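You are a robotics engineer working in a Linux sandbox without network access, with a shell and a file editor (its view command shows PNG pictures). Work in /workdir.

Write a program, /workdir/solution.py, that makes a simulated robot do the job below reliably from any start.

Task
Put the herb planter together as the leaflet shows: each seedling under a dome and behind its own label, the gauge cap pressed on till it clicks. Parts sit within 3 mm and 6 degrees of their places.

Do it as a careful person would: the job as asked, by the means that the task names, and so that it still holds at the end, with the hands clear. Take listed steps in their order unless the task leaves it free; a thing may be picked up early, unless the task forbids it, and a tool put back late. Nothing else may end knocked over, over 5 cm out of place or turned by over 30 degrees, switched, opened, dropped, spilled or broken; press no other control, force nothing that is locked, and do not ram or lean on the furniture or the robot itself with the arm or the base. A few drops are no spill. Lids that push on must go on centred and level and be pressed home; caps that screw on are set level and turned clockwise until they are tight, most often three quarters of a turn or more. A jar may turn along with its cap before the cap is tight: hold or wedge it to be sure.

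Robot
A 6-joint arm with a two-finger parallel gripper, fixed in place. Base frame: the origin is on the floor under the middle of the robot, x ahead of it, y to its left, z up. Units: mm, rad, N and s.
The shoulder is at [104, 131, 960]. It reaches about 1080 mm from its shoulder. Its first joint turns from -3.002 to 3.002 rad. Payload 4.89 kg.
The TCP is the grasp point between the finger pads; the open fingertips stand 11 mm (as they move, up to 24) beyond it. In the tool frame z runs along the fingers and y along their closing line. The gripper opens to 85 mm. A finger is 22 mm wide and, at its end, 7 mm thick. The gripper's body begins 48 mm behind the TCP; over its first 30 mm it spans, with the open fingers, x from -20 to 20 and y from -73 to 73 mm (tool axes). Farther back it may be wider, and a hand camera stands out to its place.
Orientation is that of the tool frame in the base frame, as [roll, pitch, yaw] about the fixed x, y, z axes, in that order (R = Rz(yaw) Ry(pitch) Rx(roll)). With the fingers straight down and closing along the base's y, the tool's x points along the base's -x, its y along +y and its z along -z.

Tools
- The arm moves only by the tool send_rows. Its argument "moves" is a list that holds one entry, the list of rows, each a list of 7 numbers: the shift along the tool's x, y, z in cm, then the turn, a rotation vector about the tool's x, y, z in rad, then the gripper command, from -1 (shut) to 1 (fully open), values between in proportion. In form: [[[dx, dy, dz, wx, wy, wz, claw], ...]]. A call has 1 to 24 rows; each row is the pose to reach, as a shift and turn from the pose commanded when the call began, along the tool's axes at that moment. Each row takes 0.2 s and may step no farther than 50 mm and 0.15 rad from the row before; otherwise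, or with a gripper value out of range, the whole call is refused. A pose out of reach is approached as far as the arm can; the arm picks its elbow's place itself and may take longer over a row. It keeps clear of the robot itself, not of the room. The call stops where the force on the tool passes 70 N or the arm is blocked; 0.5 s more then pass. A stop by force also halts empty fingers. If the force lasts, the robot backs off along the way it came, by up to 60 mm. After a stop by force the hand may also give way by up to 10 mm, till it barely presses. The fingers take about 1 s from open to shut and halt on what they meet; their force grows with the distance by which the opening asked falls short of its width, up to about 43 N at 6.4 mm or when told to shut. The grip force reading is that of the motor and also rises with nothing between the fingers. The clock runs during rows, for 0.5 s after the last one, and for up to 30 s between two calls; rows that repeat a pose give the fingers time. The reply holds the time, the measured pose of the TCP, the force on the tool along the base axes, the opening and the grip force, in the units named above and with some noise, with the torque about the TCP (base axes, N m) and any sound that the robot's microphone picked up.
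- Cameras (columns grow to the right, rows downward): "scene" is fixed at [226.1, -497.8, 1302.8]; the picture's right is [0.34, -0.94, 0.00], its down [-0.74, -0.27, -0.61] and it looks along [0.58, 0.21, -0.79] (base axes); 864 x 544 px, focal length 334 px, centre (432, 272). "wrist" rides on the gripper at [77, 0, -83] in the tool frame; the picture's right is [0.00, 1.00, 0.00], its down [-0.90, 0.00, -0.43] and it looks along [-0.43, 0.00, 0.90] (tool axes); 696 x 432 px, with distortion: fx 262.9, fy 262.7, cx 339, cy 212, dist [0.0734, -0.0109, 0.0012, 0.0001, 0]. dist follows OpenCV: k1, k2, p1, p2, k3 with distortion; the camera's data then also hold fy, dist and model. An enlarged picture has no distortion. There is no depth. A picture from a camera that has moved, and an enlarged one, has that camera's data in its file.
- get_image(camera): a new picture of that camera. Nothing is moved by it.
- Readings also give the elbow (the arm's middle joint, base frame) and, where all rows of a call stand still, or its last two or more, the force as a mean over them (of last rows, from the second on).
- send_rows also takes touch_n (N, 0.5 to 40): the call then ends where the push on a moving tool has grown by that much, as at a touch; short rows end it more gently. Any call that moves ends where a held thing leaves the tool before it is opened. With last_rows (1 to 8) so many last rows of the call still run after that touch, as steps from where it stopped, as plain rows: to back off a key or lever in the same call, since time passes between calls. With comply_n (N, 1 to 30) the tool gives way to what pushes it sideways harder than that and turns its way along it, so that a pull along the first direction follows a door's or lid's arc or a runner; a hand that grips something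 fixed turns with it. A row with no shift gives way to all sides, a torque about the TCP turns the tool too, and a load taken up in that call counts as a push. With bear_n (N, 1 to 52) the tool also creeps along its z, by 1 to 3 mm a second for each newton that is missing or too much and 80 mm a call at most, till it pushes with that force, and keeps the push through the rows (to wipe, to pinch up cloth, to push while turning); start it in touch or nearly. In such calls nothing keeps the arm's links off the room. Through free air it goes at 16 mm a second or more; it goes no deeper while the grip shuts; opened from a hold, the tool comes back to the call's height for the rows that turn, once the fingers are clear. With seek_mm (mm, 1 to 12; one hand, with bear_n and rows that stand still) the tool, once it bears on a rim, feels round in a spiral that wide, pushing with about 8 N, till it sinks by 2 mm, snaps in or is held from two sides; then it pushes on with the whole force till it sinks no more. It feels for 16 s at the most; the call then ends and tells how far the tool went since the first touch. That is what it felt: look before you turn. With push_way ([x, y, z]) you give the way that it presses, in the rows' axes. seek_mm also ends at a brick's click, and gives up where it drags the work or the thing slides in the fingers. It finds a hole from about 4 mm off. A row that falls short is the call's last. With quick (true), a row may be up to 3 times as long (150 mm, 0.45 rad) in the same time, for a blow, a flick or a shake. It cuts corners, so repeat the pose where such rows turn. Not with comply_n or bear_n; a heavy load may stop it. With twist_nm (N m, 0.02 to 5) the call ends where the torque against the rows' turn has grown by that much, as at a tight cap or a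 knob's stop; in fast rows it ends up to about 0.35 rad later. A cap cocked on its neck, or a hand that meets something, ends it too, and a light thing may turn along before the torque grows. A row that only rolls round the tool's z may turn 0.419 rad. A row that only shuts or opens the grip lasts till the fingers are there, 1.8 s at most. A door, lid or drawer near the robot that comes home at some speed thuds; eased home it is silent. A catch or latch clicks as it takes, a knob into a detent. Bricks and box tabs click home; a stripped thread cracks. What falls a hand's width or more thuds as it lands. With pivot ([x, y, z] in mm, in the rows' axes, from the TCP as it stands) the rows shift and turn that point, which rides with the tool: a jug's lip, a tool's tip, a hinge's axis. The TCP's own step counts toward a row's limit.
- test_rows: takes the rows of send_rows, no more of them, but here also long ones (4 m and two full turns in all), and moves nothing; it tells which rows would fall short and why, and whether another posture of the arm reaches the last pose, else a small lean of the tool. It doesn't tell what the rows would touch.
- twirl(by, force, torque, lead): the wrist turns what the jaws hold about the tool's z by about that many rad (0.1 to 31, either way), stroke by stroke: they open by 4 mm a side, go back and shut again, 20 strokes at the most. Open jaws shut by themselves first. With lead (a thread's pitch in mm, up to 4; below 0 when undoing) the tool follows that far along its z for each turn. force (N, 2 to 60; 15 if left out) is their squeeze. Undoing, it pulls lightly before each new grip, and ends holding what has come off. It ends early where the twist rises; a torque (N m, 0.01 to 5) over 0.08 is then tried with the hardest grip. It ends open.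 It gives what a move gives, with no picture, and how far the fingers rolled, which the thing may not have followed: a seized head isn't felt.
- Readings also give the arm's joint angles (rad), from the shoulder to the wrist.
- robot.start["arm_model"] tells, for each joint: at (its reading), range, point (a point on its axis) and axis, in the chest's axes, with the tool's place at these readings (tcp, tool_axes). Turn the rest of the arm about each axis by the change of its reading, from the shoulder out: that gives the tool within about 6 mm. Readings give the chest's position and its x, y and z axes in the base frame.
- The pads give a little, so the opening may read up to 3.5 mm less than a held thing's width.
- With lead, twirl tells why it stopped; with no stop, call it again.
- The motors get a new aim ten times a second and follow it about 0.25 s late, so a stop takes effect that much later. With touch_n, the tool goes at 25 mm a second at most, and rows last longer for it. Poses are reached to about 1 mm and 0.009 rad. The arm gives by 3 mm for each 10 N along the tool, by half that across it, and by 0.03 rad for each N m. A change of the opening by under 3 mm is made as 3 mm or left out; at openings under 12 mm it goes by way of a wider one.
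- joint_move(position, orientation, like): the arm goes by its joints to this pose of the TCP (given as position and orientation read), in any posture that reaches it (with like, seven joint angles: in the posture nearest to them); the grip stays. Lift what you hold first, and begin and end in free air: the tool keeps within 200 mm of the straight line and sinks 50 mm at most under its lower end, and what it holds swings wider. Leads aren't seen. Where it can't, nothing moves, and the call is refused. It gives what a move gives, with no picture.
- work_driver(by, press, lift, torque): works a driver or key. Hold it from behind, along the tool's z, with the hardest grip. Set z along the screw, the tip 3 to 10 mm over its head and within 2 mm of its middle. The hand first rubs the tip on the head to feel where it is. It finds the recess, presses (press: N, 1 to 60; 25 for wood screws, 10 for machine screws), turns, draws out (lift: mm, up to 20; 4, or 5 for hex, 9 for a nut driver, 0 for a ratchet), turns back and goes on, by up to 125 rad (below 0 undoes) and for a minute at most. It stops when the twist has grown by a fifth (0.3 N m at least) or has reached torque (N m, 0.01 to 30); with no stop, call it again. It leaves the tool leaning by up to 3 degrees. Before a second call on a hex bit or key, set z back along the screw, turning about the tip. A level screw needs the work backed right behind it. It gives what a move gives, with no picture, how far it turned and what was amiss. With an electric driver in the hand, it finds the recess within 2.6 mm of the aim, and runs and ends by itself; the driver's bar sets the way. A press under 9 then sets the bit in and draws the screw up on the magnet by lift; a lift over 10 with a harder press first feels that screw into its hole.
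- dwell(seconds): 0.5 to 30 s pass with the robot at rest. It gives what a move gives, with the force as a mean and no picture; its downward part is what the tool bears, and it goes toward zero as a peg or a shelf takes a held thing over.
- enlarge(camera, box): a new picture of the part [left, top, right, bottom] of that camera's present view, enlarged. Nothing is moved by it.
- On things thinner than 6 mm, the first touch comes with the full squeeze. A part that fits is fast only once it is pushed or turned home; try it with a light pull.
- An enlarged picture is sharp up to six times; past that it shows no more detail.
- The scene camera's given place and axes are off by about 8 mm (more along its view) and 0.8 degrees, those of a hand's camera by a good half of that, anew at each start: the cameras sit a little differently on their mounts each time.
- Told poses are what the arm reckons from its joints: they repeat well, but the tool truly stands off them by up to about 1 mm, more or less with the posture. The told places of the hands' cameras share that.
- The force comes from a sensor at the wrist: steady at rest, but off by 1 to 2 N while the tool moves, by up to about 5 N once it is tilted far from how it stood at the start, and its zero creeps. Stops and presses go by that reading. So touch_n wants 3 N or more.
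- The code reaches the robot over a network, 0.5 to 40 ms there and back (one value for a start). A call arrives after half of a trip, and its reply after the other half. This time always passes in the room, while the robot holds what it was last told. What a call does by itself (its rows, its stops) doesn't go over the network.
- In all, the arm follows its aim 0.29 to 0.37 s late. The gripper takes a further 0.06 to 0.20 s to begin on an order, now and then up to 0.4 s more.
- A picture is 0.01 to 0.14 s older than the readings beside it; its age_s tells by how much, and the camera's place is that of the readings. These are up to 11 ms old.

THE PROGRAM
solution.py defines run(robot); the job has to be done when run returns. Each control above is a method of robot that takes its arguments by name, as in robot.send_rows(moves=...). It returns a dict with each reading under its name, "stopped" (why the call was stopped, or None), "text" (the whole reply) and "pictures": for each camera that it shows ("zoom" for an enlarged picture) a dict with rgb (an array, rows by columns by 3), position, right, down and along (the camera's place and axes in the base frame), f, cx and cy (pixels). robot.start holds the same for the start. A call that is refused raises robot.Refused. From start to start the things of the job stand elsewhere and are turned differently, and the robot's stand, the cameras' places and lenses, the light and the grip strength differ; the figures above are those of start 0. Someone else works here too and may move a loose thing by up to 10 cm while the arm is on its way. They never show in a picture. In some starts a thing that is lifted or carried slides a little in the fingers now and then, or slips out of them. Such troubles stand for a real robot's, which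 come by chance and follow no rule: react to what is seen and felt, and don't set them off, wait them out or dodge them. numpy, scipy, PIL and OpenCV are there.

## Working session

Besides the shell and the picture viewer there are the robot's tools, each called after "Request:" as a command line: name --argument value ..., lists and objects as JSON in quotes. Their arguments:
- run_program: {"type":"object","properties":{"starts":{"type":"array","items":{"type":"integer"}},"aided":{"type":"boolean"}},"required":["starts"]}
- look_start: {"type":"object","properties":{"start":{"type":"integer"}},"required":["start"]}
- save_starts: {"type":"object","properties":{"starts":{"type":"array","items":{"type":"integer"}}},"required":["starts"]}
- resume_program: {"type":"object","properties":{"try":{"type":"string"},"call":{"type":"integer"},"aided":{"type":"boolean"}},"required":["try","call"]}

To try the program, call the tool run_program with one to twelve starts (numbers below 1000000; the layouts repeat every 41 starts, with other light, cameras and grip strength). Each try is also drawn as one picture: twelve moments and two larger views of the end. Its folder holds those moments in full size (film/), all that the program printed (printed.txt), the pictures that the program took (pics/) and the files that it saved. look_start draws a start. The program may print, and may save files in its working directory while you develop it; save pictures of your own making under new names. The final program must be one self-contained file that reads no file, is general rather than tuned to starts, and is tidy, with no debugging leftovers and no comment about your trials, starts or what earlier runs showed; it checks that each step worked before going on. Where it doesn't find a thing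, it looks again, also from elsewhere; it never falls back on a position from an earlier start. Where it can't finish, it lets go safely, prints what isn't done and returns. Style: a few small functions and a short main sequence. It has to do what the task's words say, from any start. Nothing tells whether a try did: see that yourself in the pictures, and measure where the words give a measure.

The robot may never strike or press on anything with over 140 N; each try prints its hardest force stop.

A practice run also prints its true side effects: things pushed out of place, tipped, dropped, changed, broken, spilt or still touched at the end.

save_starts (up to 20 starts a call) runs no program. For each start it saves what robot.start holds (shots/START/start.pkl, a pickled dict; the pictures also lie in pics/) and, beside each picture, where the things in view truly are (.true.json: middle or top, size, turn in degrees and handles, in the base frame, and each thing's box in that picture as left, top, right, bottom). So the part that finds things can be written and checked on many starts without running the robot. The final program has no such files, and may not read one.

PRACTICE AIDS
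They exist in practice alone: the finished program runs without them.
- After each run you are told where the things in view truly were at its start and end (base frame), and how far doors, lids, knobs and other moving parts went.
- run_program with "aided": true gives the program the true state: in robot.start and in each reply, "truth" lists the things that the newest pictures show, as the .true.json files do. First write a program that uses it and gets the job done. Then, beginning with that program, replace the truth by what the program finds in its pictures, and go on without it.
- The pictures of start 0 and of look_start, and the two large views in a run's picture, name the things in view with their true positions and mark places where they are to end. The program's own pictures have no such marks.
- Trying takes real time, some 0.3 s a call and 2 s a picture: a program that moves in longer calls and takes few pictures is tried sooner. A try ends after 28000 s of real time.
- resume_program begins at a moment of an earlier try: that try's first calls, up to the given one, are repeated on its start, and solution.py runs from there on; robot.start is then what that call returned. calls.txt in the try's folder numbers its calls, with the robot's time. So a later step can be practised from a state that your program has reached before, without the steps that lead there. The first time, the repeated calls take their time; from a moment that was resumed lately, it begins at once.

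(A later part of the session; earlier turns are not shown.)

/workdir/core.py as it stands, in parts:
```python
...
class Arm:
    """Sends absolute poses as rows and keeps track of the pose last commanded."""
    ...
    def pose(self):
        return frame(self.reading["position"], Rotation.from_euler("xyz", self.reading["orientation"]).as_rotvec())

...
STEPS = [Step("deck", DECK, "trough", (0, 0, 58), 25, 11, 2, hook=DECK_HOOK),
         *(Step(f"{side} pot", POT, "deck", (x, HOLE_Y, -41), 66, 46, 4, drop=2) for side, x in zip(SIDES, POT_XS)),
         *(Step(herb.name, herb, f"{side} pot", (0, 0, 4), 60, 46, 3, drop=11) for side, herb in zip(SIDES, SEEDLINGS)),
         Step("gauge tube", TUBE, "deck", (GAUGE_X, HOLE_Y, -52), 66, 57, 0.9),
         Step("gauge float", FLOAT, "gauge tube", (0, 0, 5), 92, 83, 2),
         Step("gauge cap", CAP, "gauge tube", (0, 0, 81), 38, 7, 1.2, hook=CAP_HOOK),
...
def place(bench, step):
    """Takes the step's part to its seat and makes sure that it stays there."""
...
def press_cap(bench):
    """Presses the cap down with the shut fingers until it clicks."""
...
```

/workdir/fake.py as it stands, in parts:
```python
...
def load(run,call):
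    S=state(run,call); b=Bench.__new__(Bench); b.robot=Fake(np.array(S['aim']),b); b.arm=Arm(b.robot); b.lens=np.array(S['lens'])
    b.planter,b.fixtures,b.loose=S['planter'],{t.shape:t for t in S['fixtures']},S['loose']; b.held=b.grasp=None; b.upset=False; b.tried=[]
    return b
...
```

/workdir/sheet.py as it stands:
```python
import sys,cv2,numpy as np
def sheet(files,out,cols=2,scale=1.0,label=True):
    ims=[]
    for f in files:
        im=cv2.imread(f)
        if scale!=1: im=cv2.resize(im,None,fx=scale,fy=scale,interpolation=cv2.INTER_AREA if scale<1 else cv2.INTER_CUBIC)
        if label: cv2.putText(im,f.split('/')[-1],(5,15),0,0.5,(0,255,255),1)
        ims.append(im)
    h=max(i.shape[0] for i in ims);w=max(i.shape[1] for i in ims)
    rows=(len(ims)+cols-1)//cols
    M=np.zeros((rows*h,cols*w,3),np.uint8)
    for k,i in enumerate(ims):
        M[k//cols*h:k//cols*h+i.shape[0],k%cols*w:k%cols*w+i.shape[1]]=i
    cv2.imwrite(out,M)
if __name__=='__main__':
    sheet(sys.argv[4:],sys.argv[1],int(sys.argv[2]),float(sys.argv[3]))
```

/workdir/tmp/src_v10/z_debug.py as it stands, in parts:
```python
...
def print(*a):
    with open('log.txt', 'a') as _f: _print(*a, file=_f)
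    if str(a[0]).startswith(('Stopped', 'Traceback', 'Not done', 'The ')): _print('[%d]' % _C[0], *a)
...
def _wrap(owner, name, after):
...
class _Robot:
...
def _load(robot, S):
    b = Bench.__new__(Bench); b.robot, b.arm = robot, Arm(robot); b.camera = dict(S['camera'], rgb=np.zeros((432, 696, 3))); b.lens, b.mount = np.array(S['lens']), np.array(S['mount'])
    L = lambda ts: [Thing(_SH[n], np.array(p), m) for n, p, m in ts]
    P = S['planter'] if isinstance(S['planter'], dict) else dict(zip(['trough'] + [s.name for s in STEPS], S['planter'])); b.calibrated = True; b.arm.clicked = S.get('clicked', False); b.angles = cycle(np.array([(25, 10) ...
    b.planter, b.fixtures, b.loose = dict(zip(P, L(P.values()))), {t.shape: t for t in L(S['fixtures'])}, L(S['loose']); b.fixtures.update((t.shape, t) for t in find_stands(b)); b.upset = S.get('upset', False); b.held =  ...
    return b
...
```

View /workdir/tmp/s.png

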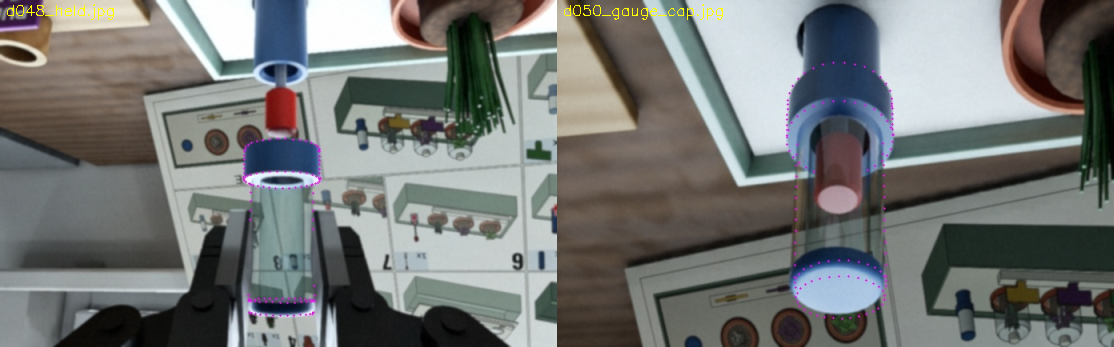

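```bash
cd /workdir && cat exp.sh res.sh build.sh; cat tmp/e1.py | head -30; cat mkdrops.py; cat tmp/why.py; cat hard.py
```

```text
sh res.sh $1 $2; cat $3 >> solution.py
sh build.sh; (echo -n "_STATE = "; cat runs/$1/state_$2.txt; echo) >> solution.py
cat src/a_geometry.py src/b_shapes.py src/c_arm.py src/d_vision.py src/e_plan.py src/f_bench.py src/g_job.py > core.py
if [ "$1" = final ]; then cp core.py solution.py; else cat core.py src/z_debug.py > solution.py; fi
def run(robot):
    b = _load(_Robot(robot), _STATE); t = b.planter['purple basil label']; back = heading(b.planter['trough'].pose[:3, 1]); ims = []
    for aside, slant in (50, 40), (-50, 40), (0, 25):
        try: v = b.look_from(t.middle, 60, 260, back + aside * DEG, slant * DEG); ims.append(cv2.resize(v.image.clip(0, 255).astype(np.uint8), (600, 400)))
        except Trouble as e: print('Stopped', e)
    cv2.imwrite('back.jpg', np.hstack(ims)[..., ::-1])
import sys,random,os
from core import STEPS
random.seed(int(sys.argv[1])); n=int(sys.argv[2]); starts=[int(a) for a in sys.argv[3:]]
names=[s.name for s in STEPS]; pool=[]
plan={}
for s in starts:
    d={}
    while len(d)<n:
        if not pool: pool=random.sample(names,len(names))
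        d[pool.pop()]=[random.randrange(40,150,10)]
    plan[s]=d
print(plan); os.system('python drops.py "%r"'%plan)
from hard import *
C=cases()
for i in map(int,sys.argv[1:]):
    run,name,call,bl=C[i]; b=load(run,call); step=[s for s in STEPS if s.name==name][0]
    part=min([t for t in b.loose if t.shape is step.shape],key=lambda t:norm(t.middle-seat_of(b,step)[:3,3])); others=[t for t in b.things if t is not part]
    print(i,name,part.middle,'r',norm((part.middle-BASE)[:2]).round(),'axis vs radial',round(wrap(heading(part.pose[:3,2])-heading(part.middle-BASE))/DEG),'tilt',round(np.arccos(part.pose[2,2])/DEG))
    for grip in part.shape.grips:
        points = np.vstack([hand(o).hull for o in (grip.wide, grip.width)]); cnt=Counter(); good=[]
        for e,end in enumerate([np.eye(4),frame((2 * grip.foot[2] + grip.length) * Z) @ FLIP]):
            for tilt,side in product(grip.tilts,(-1,1)):
                for g in grasps(grip,side*tilt*DEG):
                    tool=part.pose@end@g
                    if tool[2,2]>0: continue
                    if not reachable(tool): cnt['reach']+=1; continue
                    room=[gaps(tool,points,[])[0]]+[gaps(tool,points,[o])[1:].min(initial=99) for o in others]
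                    if min(room)<.5: cnt[(['table']+[o.shape.name for o in others])[np.argmin(room)]]+=1; continue
                    if not reachable(shifted(tool,110*Z)): cnt['rise']+=1; continue
                    good.append((e,side*tilt,round(np.arcsin(tool[2,1])/DEG)))
        print('  ',grip.width,dict(cnt),good[:12])
# replays the plan of every state in which no grasp was found
from fake import *
def cases():
    out=[]
    for d in sorted(glob.glob('runs/0[45]*_*')):
        run=d.split('/')[1]
        if int(run[:3])<44: continue
        try: L=list(open(d+'/log.txt'))
        except: continue
        seen=set(); cur=None
        for l in L:
            if m:=re.match(r'PLACE (.*) call (\d+)',l): cur=(m.group(1),int(m.group(2))); err=0
            if (m:=re.search(r'examine.*ERR \[ *(\S+) +(\S+) *\]',l)): err=np.hypot(float(m.group(1)),float(m.group(2)))
            if l.startswith('Stopped short') and ('no grasp' in l or 'blocked' in l) and cur and cur[0] not in seen and err<6:
                seen.add(cur[0]); out.append((run,*cur,'blocked' in l))
    return out
if __name__=='__main__':
    C=cases(); k=int(sys.argv[1])
    for i,(run,name,call,bl) in list(enumerate(C))[k::2]:
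        if len(sys.argv)>2 and str(i) not in sys.argv[2:]: continue
        b=load(run,call); step=[s for s in STEPS if s.name==name][0]; t0=time.time(); G=[]
        old=core.pick
        def pk(bench,part,choice):
            if choice: G.append('g%d/%.0f/%.0f'%(choice[0].width,np.arccos(-(part.pose@choice[1])[2,2])/DEG,np.arcsin((part.pose@choice[1])[2,1])/DEG))
            old(bench,part,choice)
        core.pick=pk
        part=min([t for t in b.loose if t.shape is step.shape],key=lambda t:norm(t.middle-seat_of(b,step)[:3,3])); at=apply(inv(b.planter['trough'].pose),part.middle).round()
        try: place(b,step); r='ok'
        except Trouble as e: r=str(e)
        core.pick=old
        print('%2d'%i,run,name,call,'B'*bl,at,r,G,'%.0fs'%(time.time()-t0),flush=True)
```

```bash
cd /workdir && cat > tmp/e1.py <<'EOF'
def _tr(b, tag):
    b.robot.enlarge(camera='scene', box=[0., 0., 864., 544.])
    print('Stopped', tag, b.arm.pose[:3, 3], b.arm.reading['ft_force'], ' | '.join('%s %s t%s y%s' % (o['name'][-5:], o['centre'], o['tilt'], o['yaw']) for o in _T if o['name'].split()[-1] in ('cap', 'tube', 'deck')))
for _n in ('tip_in', 'lower', 'let_go', 'press_cap'):
    def _f(st, x, b, *a, _n=_n):
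        if st: _tr(b, _n)
    _wrap(globals(), _n, _f)
_og = Arm.grip
def run(robot):
    b = _load(_Robot(robot), _STATE); _tr(b, 'start')
    def g(s, o): _og(s, o); _tr(b, 'grip')
    Arm.grip = g
    place(b, STEPS[9]); press_cap(b)
EOF
sh exp.sh 059_start62 222 tmp/e1.py
```

```text
(no output)
```

Request:
resume_program --try "059_start62" --call 222 --aided true

```text
start 62: the program ran to its end; ended at 439 s after 38 calls; force stops 0; side effects: none; picture: runs/060_start62/film.png
truly, at the start (base frame, mm): planter deck middle [631.0, -261.0, 750.0], turned -129.0 degrees; planter pot middle [1062.0, -340.0, 769.0], turned -132.0 degrees; basil seedling middle [1000.0, -123.0, 791.0], turned -130.0 degrees; basil label middle [466.0, -639.0, 774.0], turned -139.0 degrees; seedling dome middle [517.0, -462.0, 777.0], turned -130.0 degrees; planter pot middle [876.0, -30.0, 769.0], turned -178.0 degrees; purple basil seedling middle [954.0, -178.0, 791.0], turned -130.0 degrees; purple basil label middle [578.0, -540.0, 774.0], turned -139.0 degrees; seedling dome middle [439.0, -495.0, 777.0], turned -114.0 degrees; planter pot middle [763.0, -97.0, 769.0], turned -123.0 degrees; chive seedling middle [1046.0, -67.0, 794.0], turned -130.0 degrees; chive label middle [522.0, -590.0, 774.0], turned -139.0 degrees; seedling dome middle [360.0, -559.0, 777.0], turned -115.0 degrees; gauge tube middle [589.0, -605.0, 794.0], turned -139.0 degrees; gauge float middle [529.0, -658.0, 803.0], turned -139.0 degrees; gauge cap middle [417.0, -403.0, 752.0], turned 147.0 degrees
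truly, at the end (base frame, mm): planter deck middle [739.0, -356.0, 808.0], turned -135.0 degrees; planter pot middle [771.0, -343.0, 786.0], turned -97.0 degrees; basil seedling middle [822.0, -293.0, 807.0], turned 178.0 degrees; basil label middle [466.0, -639.0, 774.0], turned -139.0 degrees; seedling dome middle [517.0, -462.0, 777.0], turned -130.0 degrees; planter pot middle [720.0, -394.0, 786.0], turned 107.0 degrees; purple basil seedling middle [770.0, -344.0, 807.0], turned -147.0 degrees; purple basil label middle [578.0, -540.0, 774.0], turned -139.0 degrees; seedling dome middle [439.0, -495.0, 777.0], turned -114.0 degrees; planter pot middle [823.0, -293.0, 786.0], turned -98.0 degrees; chive seedling middle [720.0, -394.0, 810.0], turned -162.0 degrees; chive label middle [522.0, -590.0, 774.0], turned -139.0 degrees; seedling dome middle [360.0, -559.0, 777.0], turned -115.0 degrees; gauge tube middle [674.0, -443.0, 790.0], turned -116.0 degrees; gauge float middle [673.0, -441.0, 804.0], turned -122.0 degrees; gauge cap middle [671.0, -439.0, 853.0], turned 139.0 degrees
[223] Stopped start [ 673.4 -443.8  931.8] [0.3, 0.3, 0.1]  deck [738.0, -356.0, 808.0] t0 y-135.0 |  tube [671.0, -441.0, 790.0] t0 y-124.0 | e cap [417.0, -403.0, 752.0] t94 y147.0
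[231] Stopped grip [ 403.7 -415.5  769.3] [2.2, -3.1, -1.1]  deck [738.0, -356.0, 808.0] t0 y-135.0 |  tube [671.0, -441.0, 790.0] t0 y-124.0 | e cap [418.0, -403.0, 752.0] t93 y147.0
[239] Stopped lower [ 661.3 -426.2  878.7] [0.0, -1.6, -0.4]  deck [738.0, -356.0, 808.0] t0 y-135.0 |  tube [671.0, -441.0, 790.0] t0 y-124.0 | e cap [672.0, -440.0, 861.0] t1 y136.0
[242] Stopped tip_in [ 658.6 -423.6  874.3] [0.5, -2.4, -1.9]  deck [738.0, -356.0, 808.0] t0 y-135.0 |  tube [673.0, -442.0, 791.0] t8 y-116.0 | e cap [669.0, -438.0, 857.0] t0 y136.0
[244] Stopped lower [ 660.8 -425.5  872.9] [0.0, -2.4, 0.7]  deck [739.0, -356.0, 808.0] t0 y-135.0 |  tube [674.0, -443.0, 790.0] t6 y-116.0 | e cap [671.0, -440.0, 855.0] t0 y136.0
[246] Stopped grip [ 660.5 -425.4  871.9] [0.0, -1.8, -1.7]  deck [739.0, -356.0, 808.0] t0 y-135.0 |  tube [674.0, -443.0, 791.0] t5 y-116.0 | e cap [670.0, -438.0, 855.0] t5 y139.0
[248] Stopped let_go [ 660.3 -425.2  955.6] [0.6, -2.2, -1.7]  deck [739.0, -356.0, 808.0] t0 y-135.0 |  tube [674.0, -443.0, 791.0] t5 y-116.0 | e cap [670.0, -438.0, 855.0] t5 y139.0
[251] Stopped grip [ 660.2 -425.2  955.5] [0.5, -2.3, -1.7]  deck [739.0, -356.0, 808.0] t0 y-135.0 |  tube [674.0, -443.0, 791.0] t5 y-116.0 | e cap [670.0, -438.0, 855.0] t5 y139.0
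[260] Stopped press_cap [ 671.9 -441.   988.7] [0.1, 0.0, -0.2]  deck [739.0, -356.0, 808.0] t0 y-135.0 |  tube [674.0, -443.0, 790.0] t5 y-116.0 | e cap [671.0, -439.0, 853.0] t5 y139.0
```

```bash
cd /workdir; grep -n -A32 "PLACE gauge cap" runs/059_start69/log.txt | head -60 | cut -c1-180; python sheet.py tmp/s.png 2 0.8 runs/059_start69/d052*.jpg runs/059_start69/d053*.jpg; tail -40 runs/059_start4/log.txt | cut -c1-200
```

```text
104:PLACE gauge cap call 221 t 379.8
105-   track gauge cap [ 440.7 -399.1  753. ]  moved [0.1 0.1 0. ] m0.46 #46  ERR [ 0.2 -0.3] 20.0 tilt 94
106-   track gauge cap [ 440.7 -399.   753. ]  moved [0.  0.1 0. ] m0.48 #47  ERR [ 0.2 -0.2] 20.0 tilt 94
107-      [229] stop: row 5: the held thing left the tool; the [ 433.6 -437.9  821.4] [0.5, 0.1, 0.8] 0.0
108-Stopped short, as the gauge cap slipped out of the fingers.
109-   strays gauge cap call 254 28s [ 447. -385.  752.]/0.06 [ 430. -440.  848.]/0.00 [ 454. -422.  779.]/0.07 [ 449. -389.  850.]/0.00 [ 477. -398.  868.]/0.00 [ 453. -429.  751.
110-   examine gauge cap [ 452.8 -428.9  751.1] m0.37 -> [ 452.8 -428.7  751.8] tilt 94 m0.52 #48 42s ERR [-0.2 -0.7] 21.6 tilt 94
111-survey 128s mount [5.4 0.4 3.9] [  4.4 -11.2  -4.7] wb [ 99.2  99.1 101.7]
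112-  > basil label [ 441.2 -622.3  774. ] -136.2  0.53
113-  > dome [ 351.9 -458.2  777. ] 0.0  0.48
114-  > purple basil label [ 553.1 -520.2  774. ] -138.4  0.49
115-  > dome [ 460.1 -512.1  777. ] 0.0  0.54
116-  > dome [ 513.9 -459.4  777. ] 0.0  0.54
117-  > chive label [ 496.5 -571.4  774. ] -137.0  0.41
118-  > gauge cap [ 452.8 -428.7  751.8] 20.0 lying 0.52
119-  > trough [ 702.6 -321.4  774.6] -134.9  0.76
120:PLACE gauge cap call 262 t 476.1
121-   examine gauge cap [ 452.8 -428.7  751.8] m0.52 -> [ 452.8 -428.9  751.8] tilt 94 m0.51 #49 19s ERR [-0.2 -0.9] 21.5 tilt 94
122-   track gauge cap [ 461.8 -403.4  753.5]  moved [0.5 0.3 0. ] m0.51 #50  ERR [ 0.3 -0.6] 21.5 tilt 94
123-   track gauge cap [ 461.8 -403.5  753.5]  moved [-0.  -0.1  0. ] m0.53 #51  ERR [ 0.3 -0.7] 21.5 tilt 94
124-   tilt -75 roll 0.67 w 20.3 f 41.5
125-  INSERT call 278
126-   hold foot(tool)  [ 2.  -0.2  0.8] turn [ 0.  -0.6 -0.1] m0.46 w 20.3 #52  ERR [ 0.3 -0.3] -1.0 tilt 1
127-   track gauge tube [ 633.2 -403.3  746. ]  moved [-3.5  4.   0. ] m0.00 #53 FAIL ERR [-4.6  3.6] -0.0 tilt 0
128-   TROUBLE the gauge tube is not where it was
129-Stopped short, as the gauge tube is not where it was.
130-      [287] stop: row 5: touch as was asked; the commanded [ 447.7 -441.4  774. ] [0.5, -0.2, 1.7] 20.3
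131-survey 43s mount [5.4 0.4 3.9] [  4.4 -11.2  -4.7] wb [ 99.2  99.1 101.7]
132-  > basil label [ 441.2 -621.3  774. ] -135.6  0.51
133-  > dome [ 351.6 -458.1  777. ] 0.0  0.52
134-  > purple basil label [ 552.7 -521.   774. ] -137.6  0.50
135-  > dome [ 459.8 -512.3  777. ] 0.0  0.52
136-  > dome [ 514.  -459.5  777. ] 0.0  0.48
137-  > chive label [ 496.4 -572.4  774. ] -136.2  0.42
138-  > gauge cap [ 450.5 -429.3  753.2] 23.8 lying 0.38
139-  > trough [ 701.5 -321.   774.6] -134.9  0.76
140:PLACE gauge cap call 314 t 572.1
141-   examine gauge cap [ 450.5 -429.3  753.2] m0.38 -> [ 450.5 -429.4  751.7] tilt 94 m0.51 #54 24s ERR [-0.5 -0.4] 20.3 tilt 94
142-   track gauge cap [ 458.8 -403.6  753.3]  moved [0.5 0.4 0. ] m0.51 #55  ERR [-0.1 -0. ] 20.3 tilt 94
143-   track gauge cap [ 458.7 -403.8  753.3]  moved [-0.1 -0.2  0. ] m0.55 #56  ERR [-0.2 -0.2] 20.3 tilt 94
144-   tilt -70 roll 0.64 w 20.9 f 42.2
145-  INSERT call 330
146-   hold foot(tool)  [ 1.4 -0.3  0.5] turn [0.2 0.3 0.1] m0.52 w 20.9 #57  ERR [-0.1 -0. ] -1.4 tilt 0
147-   track gauge tube [ 633.3 -403.1  746. ]  moved [ 1.2 -0.2  0. ] m0.00 #58 FAIL ERR [-4.6  3.8] -0.0 tilt 0
148-   TROUBLE the gauge tube is not where it was
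149-Stopped short, as the gauge tube is not where it was.
150-      [339] stop: row 5: touch as was asked; the commanded [ 448.3 -437.3  773.5] [0.6, 0.1, 1.3] 20.9
151-Stopped: SKIP gauge cap
152-survey 46s mount [5.4 0.4 3.9] [  4.4 -11.2  -4.7] wb [ 99.2  99.1 101.7]
153-  > basil label [ 441.3 -622.1  774. ] -135.9  0.53
154-  > dome [ 351.7 -457.9  777. ] 0.0  0.50
155-  > purple basil label [ 553.1 -520.7  774. ] -137.6  0.49
156-  > dome [ 460.3 -512.2  777. ] 0.0  0.49
157-  > dome [ 514.2 -459.4  777. ] 0.0  0.47
158-  > chive label [ 496.4 -571.8  774. ] -136.1  0.49
159-  > gauge cap [ 449.1 -430.4  751.6] 0.6 lying 0.38
160-  > trough [ 702.5 -321.6  774.6] -134.9  0.76
161-PLACE left dome call 366 t 686.3
162-      TILTED gauge cap [449.0, -430.0, 752.0] 94 -26.0 [734.0, 771.0]
163-   examine dome [ 514.2 -459.4  777. ] m0.47 -> [ 513.9 -459.6  777. ] tilt 0 m0.51 #59 26s ERR [-0.1 -0.6] 0.0 tilt 0
   examine chive label [ 444.  -652.9  774. ] m0.37 -> [ 441.5 -652.8  773.2] tilt 0 m0.59 #110 30s ERR [0.5 1.2] -0.8 tilt 0
survey 87s mount [-2.5  1.4 -8.6] [-15.7   4.7  -6.5] wb [ 99.   99.9 101.1]
  > chive label [ 441.5 -652.8  773.2] 52.5  0.59
  > trough [ 1100.4 -1675.5   774.6] -116.3  0.83
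PLACE chive label call 734 t 1430.7
   examine chive label [ 441.5 -652.8  773.2] m0.59 -> [ 441.8 -652.6  773. ] tilt 1 m0.60 #111 20s ERR [0.8 1.4] -1.0 tilt 0
  TURN ABOUT chive label
      [746] stop: row 17: touch as was asked; the commande [ 446.1 -648.8  821.6] [2.0, 1.1, 0.8] 0.0
  DRAG chive label ok [ 441.8 -652.6  773. ] -> [ 411.5 -619.3  816.8] [-0. -0. -1.] [2.0, 0.1, 1.8] call 747
Stopped short, as no grasp reaches the chive label.
survey 0s mount [-2.5  1.4 -8.6] [-15.7   4.7  -6.5] wb [ 99.   99.9 101.1]
  > chive label [ 441.8 -652.6  773. ] -127.2  0.60
  > trough [ 1100.4 -1675.5   774.6] -116.3  0.83
Stopped short, as a place cannot be looked at.
survey 0s mount [-2.5  1.4 -8.6] [-15.7   4.7  -6.5] wb [ 99.   99.9 101.1]
  > chive label [ 441.8 -652.6  773. ] -127.2  0.60
  > trough [ 1100.4 -1675.5   774.6] -116.3  0.83
Stopped short, as a place cannot be looked at.
Stopped: SKIP chive label
survey 0s mount [-2.5  1.4 -8.6] [-15.7   4.7  -6.5] wb [ 99.   99.9 101.1]
  > chive label [ 441.8 -652.6  773. ] -127.2  0.60
  > trough [ 1100.4 -1675.5   774.6] -116.3  0.83
Stopped short, as a place cannot be looked at.
survey 0s mount [-2.5  1.4 -8.6] [-15.7   4.7  -6.5] wb [ 99.   99.9 101.1]
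  > chive label [ 441.8 -652.6  773. ] -127.2  0.60
  > trough [ 1100.4 -1675.5   774.6] -116.3  0.83
Stopped short, as a place cannot be looked at.
survey 0s mount [-2.5  1.4 -8.6] [-15.7   4.7  -6.5] wb [ 99.   99.9 101.1]
  > chive label [ 441.8 -652.6  773. ] -127.2  0.60
  > trough [ 1100.4 -1675.5   774.6] -116.3  0.83
Stopped short, as a place cannot be looked at.
survey 0s mount [-2.5  1.4 -8.6] [-15.7   4.7  -6.5] wb [ 99.   99.9 101.1]
  > chive label [ 441.8 -652.6  773. ] -127.2  0.60
  > trough [ 1100.4 -1675.5   774.6] -116.3  0.83
Stopped short, as a place cannot be looked at.
survey 0s mount [-2.5  1.4 -8.6] [-15.7   4.7  -6.5] wb [ 99.   99.9 101.1]
  > chive label [ 441.8 -652.6  773. ] -127.2  0.60
  > trough [ 1100.4 -1675.5   774.6] -116.3  0.83
Stopped short, as a place cannot be looked at.
The planter is put together.
```

View /workdir/tmp/s.png

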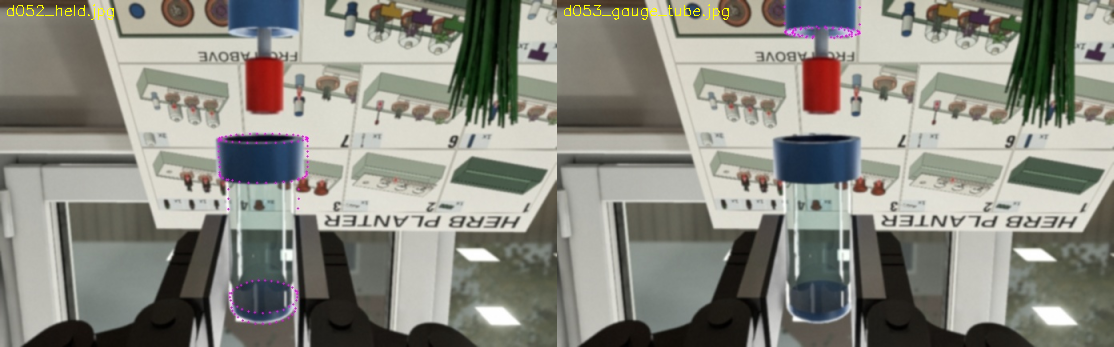

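```bash
cd /workdir && grep -n "> trough\|^Stopped\|DROP\|^PLACE" runs/059_start4/log.txt | head -70 | cut -c1-150; grep -h "> trough" runs/0[45]*/log.txt | awk '{gsub(/[\[\]]/," "); print int($3/20)*20, int($4/20)*20, int($6)}' | sort | uniq -c | sort -k1n | head -40 | tr '\n' ';'
```

```text
18:  > trough [ 631.6 -390.1  774.6] -134.4  0.85
19:PLACE deck call 38 t 53.2
29:PLACE left pot call 60 t 91.4
38:PLACE middle pot call 79 t 127.2
43:      DROP injected middle pot 120 call 88
46:Stopped short, as the pot slipped out of the fingers.
64:  > trough [ 632.5 -390.9  774.6] -134.4  0.83
65:PLACE middle pot call 122 t 216.7
75:PLACE right pot call 149 t 273.3
85:PLACE basil seedling call 176 t 322.6
95:PLACE purple basil seedling call 207 t 375.6
101:      DROP injected purple basil seedling 60 call 228
104:Stopped short, as the purple basil seedling is not seen in the fingers.
120:  > trough [ 632.5 -390.9  774.6] -134.4  0.83
121:PLACE purple basil seedling call 273 t 509.5
131:PLACE chive seedling call 304 t 565.9
141:PLACE gauge tube call 335 t 618.8
151:PLACE gauge float call 362 t 668.5
162:PLACE gauge cap call 389 t 719.0
176:PLACE left dome call 427 t 792.3
182:      DROP injected left dome 100 call 443
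184:Stopped short, as the dome slipped out of the fingers.
198:  > trough [ 632.2 -391.1  774.6] -134.8  0.83
199:PLACE left dome call 501 t 952.6
209:PLACE middle dome call 528 t 1021.0
219:PLACE right dome call 556 t 1073.8
229:PLACE basil label call 582 t 1125.0
239:PLACE purple basil label call 608 t 1171.4
245:      DROP injected purple basil label 120 call 624
247:Stopped short, as the purple basil label slipped out of the fingers.
253:  > trough [ 630.7 -389.7  774.6] -134.9  0.83
254:PLACE purple basil label call 658 t 1279.5
264:PLACE chive label call 684 t 1329.1
270:      DROP injected chive label 60 call 700
272:Stopped short, as the chive label slipped out of the fingers.
277:  > trough [ 1100.4 -1675.5   774.6] -116.3  0.83
278:PLACE chive label call 734 t 1430.7
283:Stopped short, as no grasp reaches the chive label.
286:  > trough [ 1100.4 -1675.5   774.6] -116.3  0.83
287:Stopped short, as a place cannot be looked at.
290:  > trough [ 1100.4 -1675.5   774.6] -116.3  0.83
291:Stopped short, as a place cannot be looked at.
292:Stopped: SKIP chive label
295:  > trough [ 1100.4 -1675.5   774.6] -116.3  0.83
296:Stopped short, as a place cannot be looked at.
299:  > trough [ 1100.4 -1675.5   774.6] -116.3  0.83
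300:Stopped short, as a place cannot be looked at.
303:  > trough [ 1100.4 -1675.5   774.6] -116.3  0.83
304:Stopped short, as a place cannot be looked at.
307:  > trough [ 1100.4 -1675.5   774.6] -116.3  0.83
308:Stopped short, as a place cannot be looked at.
311:  > trough [ 1100.4 -1675.5   774.6] -116.3  0.83
312:Stopped short, as a place cannot be looked at.
      1 500 -360 -134;      1 560 -320 -135;      1 580 -420 -134;      1 620 -300 -134;      1 660 -120 -90;      1 700 -300 -135;      1 740 -340 -135;      2 540 -300 -134;      2 660 -340 -135;      3 540 -300 -135;      3 580 -280 -134;      3 620 -320 -134;      4 620 -300 -133;      5 580 -340 -134;      5 580 -340 -135;      5 660 -340 -134;      5 660 -420 -135;      5 720 -340 -135;      6 620 -320 -135;      6 700 -240 -134;      6 700 -320 -134;      7 620 -460 -135;      7 700 -380 -134;      8 1100 -1660 -116;      8 660 -420 -134;      8 720 -280 -135;      8 720 -340 -134;     13 700 -320 -135;     15 560 -320 -134;     18 720 -280 -134;     24 620 -380 -135;     32 700 -380 -135;     33 620 -380 -134;
```

```bash
cd /workdir && python -c "
import json,glob
f=sorted(glob.glob('shots/0/pics/*scene*.true.json')+glob.glob('shots/0/*.true.json'))[0]; d=json.load(open(f))
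d=d if isinstance(d,list) else d.get('things',d)
for o in d: print(str(o)[:230])
" | head -30; cat fake.py
```

```text
{'name': 'planter deck', 'centre': [453.0, -204.0, 750.0], 'size': [286.0, 106.0, 20.0], 'yaw': -134.0, 'tilt': 0, 'foot_top_z': [740.0, 760.0], 'box': [285, 260, 383, 404]}
{'name': 'planter pot', 'centre': [706.0, 83.0, 769.0], 'size': [54.0, 54.0, 58.0], 'yaw': 31.0, 'tilt': 0, 'foot_top_z': [740.0, 798.0], 'box': [261, 181, 288, 211]}
{'name': 'basil seedling', 'centre': [802.0, -15.0, 791.0], 'size': [36.0, 34.0, 92.0], 'yaw': -134.0, 'tilt': 0, 'foot_top_z': [745.0, 837.0], 'box': [320, 159, 336, 187]}
{'name': 'basil label', 'centre': [322.0, -583.0, 774.0], 'size': [46.0, 3.0, 48.0], 'yaw': -147.0, 'tilt': 0, 'foot_top_z': [750.0, 798.0], 'box': [512, 449, 531, 490]}
{'name': 'seedling dome', 'centre': [401.0, -404.0, 777.0], 'size': [47.0, 47.0, 75.0], 'yaw': -148.0, 'tilt': 0, 'foot_top_z': [740.0, 815.0], 'box': [401, 355, 432, 397]}
{'name': 'planter pot', 'centre': [605.0, -47.0, 769.0], 'size': [54.0, 54.0, 58.0], 'yaw': -144.0, 'tilt': 0, 'foot_top_z': [740.0, 798.0], 'box': [282, 220, 310, 252]}
{'name': 'purple basil seedling', 'centre': [752.0, -67.0, 791.0], 'size': [36.0, 34.0, 92.0], 'yaw': -134.0, 'tilt': 0, 'foot_top_z': [745.0, 837.0], 'box': [328, 174, 346, 203]}
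{'name': 'purple basil label', 'centre': [448.0, -501.0, 774.0], 'size': [46.0, 3.0, 48.0], 'yaw': -147.0, 'tilt': 0, 'foot_top_z': [750.0, 798.0], 'box': [478, 348, 490, 381]}
{'name': 'seedling dome', 'centre': [329.0, -460.0, 777.0], 'size': [47.0, 47.0, 75.0], 'yaw': -133.0, 'tilt': 0, 'foot_top_z': [740.0, 815.0], 'box': [418, 411, 452, 455]}
{'name': 'planter pot', 'centre': [718.0, -345.0, 769.0], 'size': [54.0, 54.0, 58.0], 'yaw': 99.0, 'tilt': 0, 'foot_top_z': [740.0, 798.0], 'box': [431, 217, 456, 249]}
{'name': 'chive seedling', 'centre': [852.0, 37.0, 794.0], 'size': [33.0, 33.0, 98.0], 'yaw': -134.0, 'tilt': 0, 'foot_top_z': [745.0, 843.0], 'box': [313, 141, 328, 172]}
{'name': 'chive label', 'centre': [385.0, -542.0, 774.0], 'size': [46.0, 3.0, 48.0], 'yaw': -147.0, 'tilt': 0, 'foot_top_z': [750.0, 798.0], 'box': [493, 394, 508, 430]}
{'name': 'seedling dome', 'centre': [240.0, -441.0, 777.0], 'size': [47.0, 47.0, 75.0], 'yaw': -131.0, 'tilt': 0, 'foot_top_z': [740.0, 815.0], 'box': [380, 474, 419, 520]}
{'name': 'gauge tube', 'centre': [449.0, -567.0, 794.0], 'size': [20.0, 20.0, 88.0], 'yaw': -147.0, 'tilt': 0, 'foot_top_z': [750.0, 838.0], 'box': [517, 357, 540, 386]}
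{'name': 'gauge float', 'centre': [382.0, -611.0, 803.0], 'size': [11.0, 11.0, 106.0], 'yaw': -147.0, 'tilt': 0, 'foot_top_z': [750.0, 856.0], 'box': [542, 413, 567, 437]}
{'name': 'gauge cap', 'centre': [344.0, -347.0, 767.0], 'size': [26.0, 26.0, 54.0], 'yaw': -137.0, 'tilt': 0, 'foot_top_z': [740.0, 794.0], 'box': [361, 386, 381, 412]}
import core, sys, glob, re, time, traceback
from off3 import *
np.set_printoptions(precision=1, suppress=True, linewidth=200)
class Fake:
    class Refused(Exception): pass
    def __init__(s, aim, b): s.T=aim.copy(); s.b=b; s.w=85; s.start=s.read(); s.n=0
    def read(s): return dict(position=s.T[:3,3].copy(), orientation=Rotation.from_matrix(s.T[:3,:3]).as_euler('xyz'), gripper_width=s.w, finger_force=20, stopped=None, text='', ft_force=[0,0,0])
    def send_rows(s, moves, **k):
        r=moves[0][-1]; s.T=s.T@frame(np.array(r[:3])*10, r[3:6]); s.w=(r[6]+1)*42.5; s.n+=1
        return s.read()
Grip.holds=lambda s,r: True
class _V:
    def pixels(s,p): return p
    def holds(s,p): return np.ones(3)
Bench.look=lambda *a,**k: _V()
Bench.look_from=lambda *a,**k: None
Bench.track=lambda *a,**k: None
core.measure_hold=lambda *a,**k: None
LOG=[]
def settle(bench, part, seat=None):
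    return 1
core.examine=settle
def load(run,call):
    S=state(run,call); b=Bench.__new__(Bench); b.robot=Fake(np.array(S['aim']),b); b.arm=Arm(b.robot); b.lens=np.array(S['lens'])
    b.planter,b.fixtures,b.loose=S['planter'],{t.shape:t for t in S['fixtures']},S['loose']; b.held=b.grasp=None; b.upset=False; b.tried=[]
    return b
def places(run): return {m.group(1):int(m.group(2)) for l in list(open(f'runs/{run}/log.txt'))[::-1] if (m:=re.match(r'PLACE (.*) call (\d+)',l))}
if __name__=='__main__':
    for run,call in (('048_start16',212),('048_start16',516)):
        b=load(run,call); step=[s for s in STEPS if s.name=={212:'right pot',516:'gauge float'}[call]][0]
        try: place(b,step); print('ok')
        except Trouble as e:
            tb=traceback.extract_tb(sys.exc_info()[2]); print(e,[(t.name,t.line[:70]) for t in tb[1:]]); print(b.arm.aim)
```

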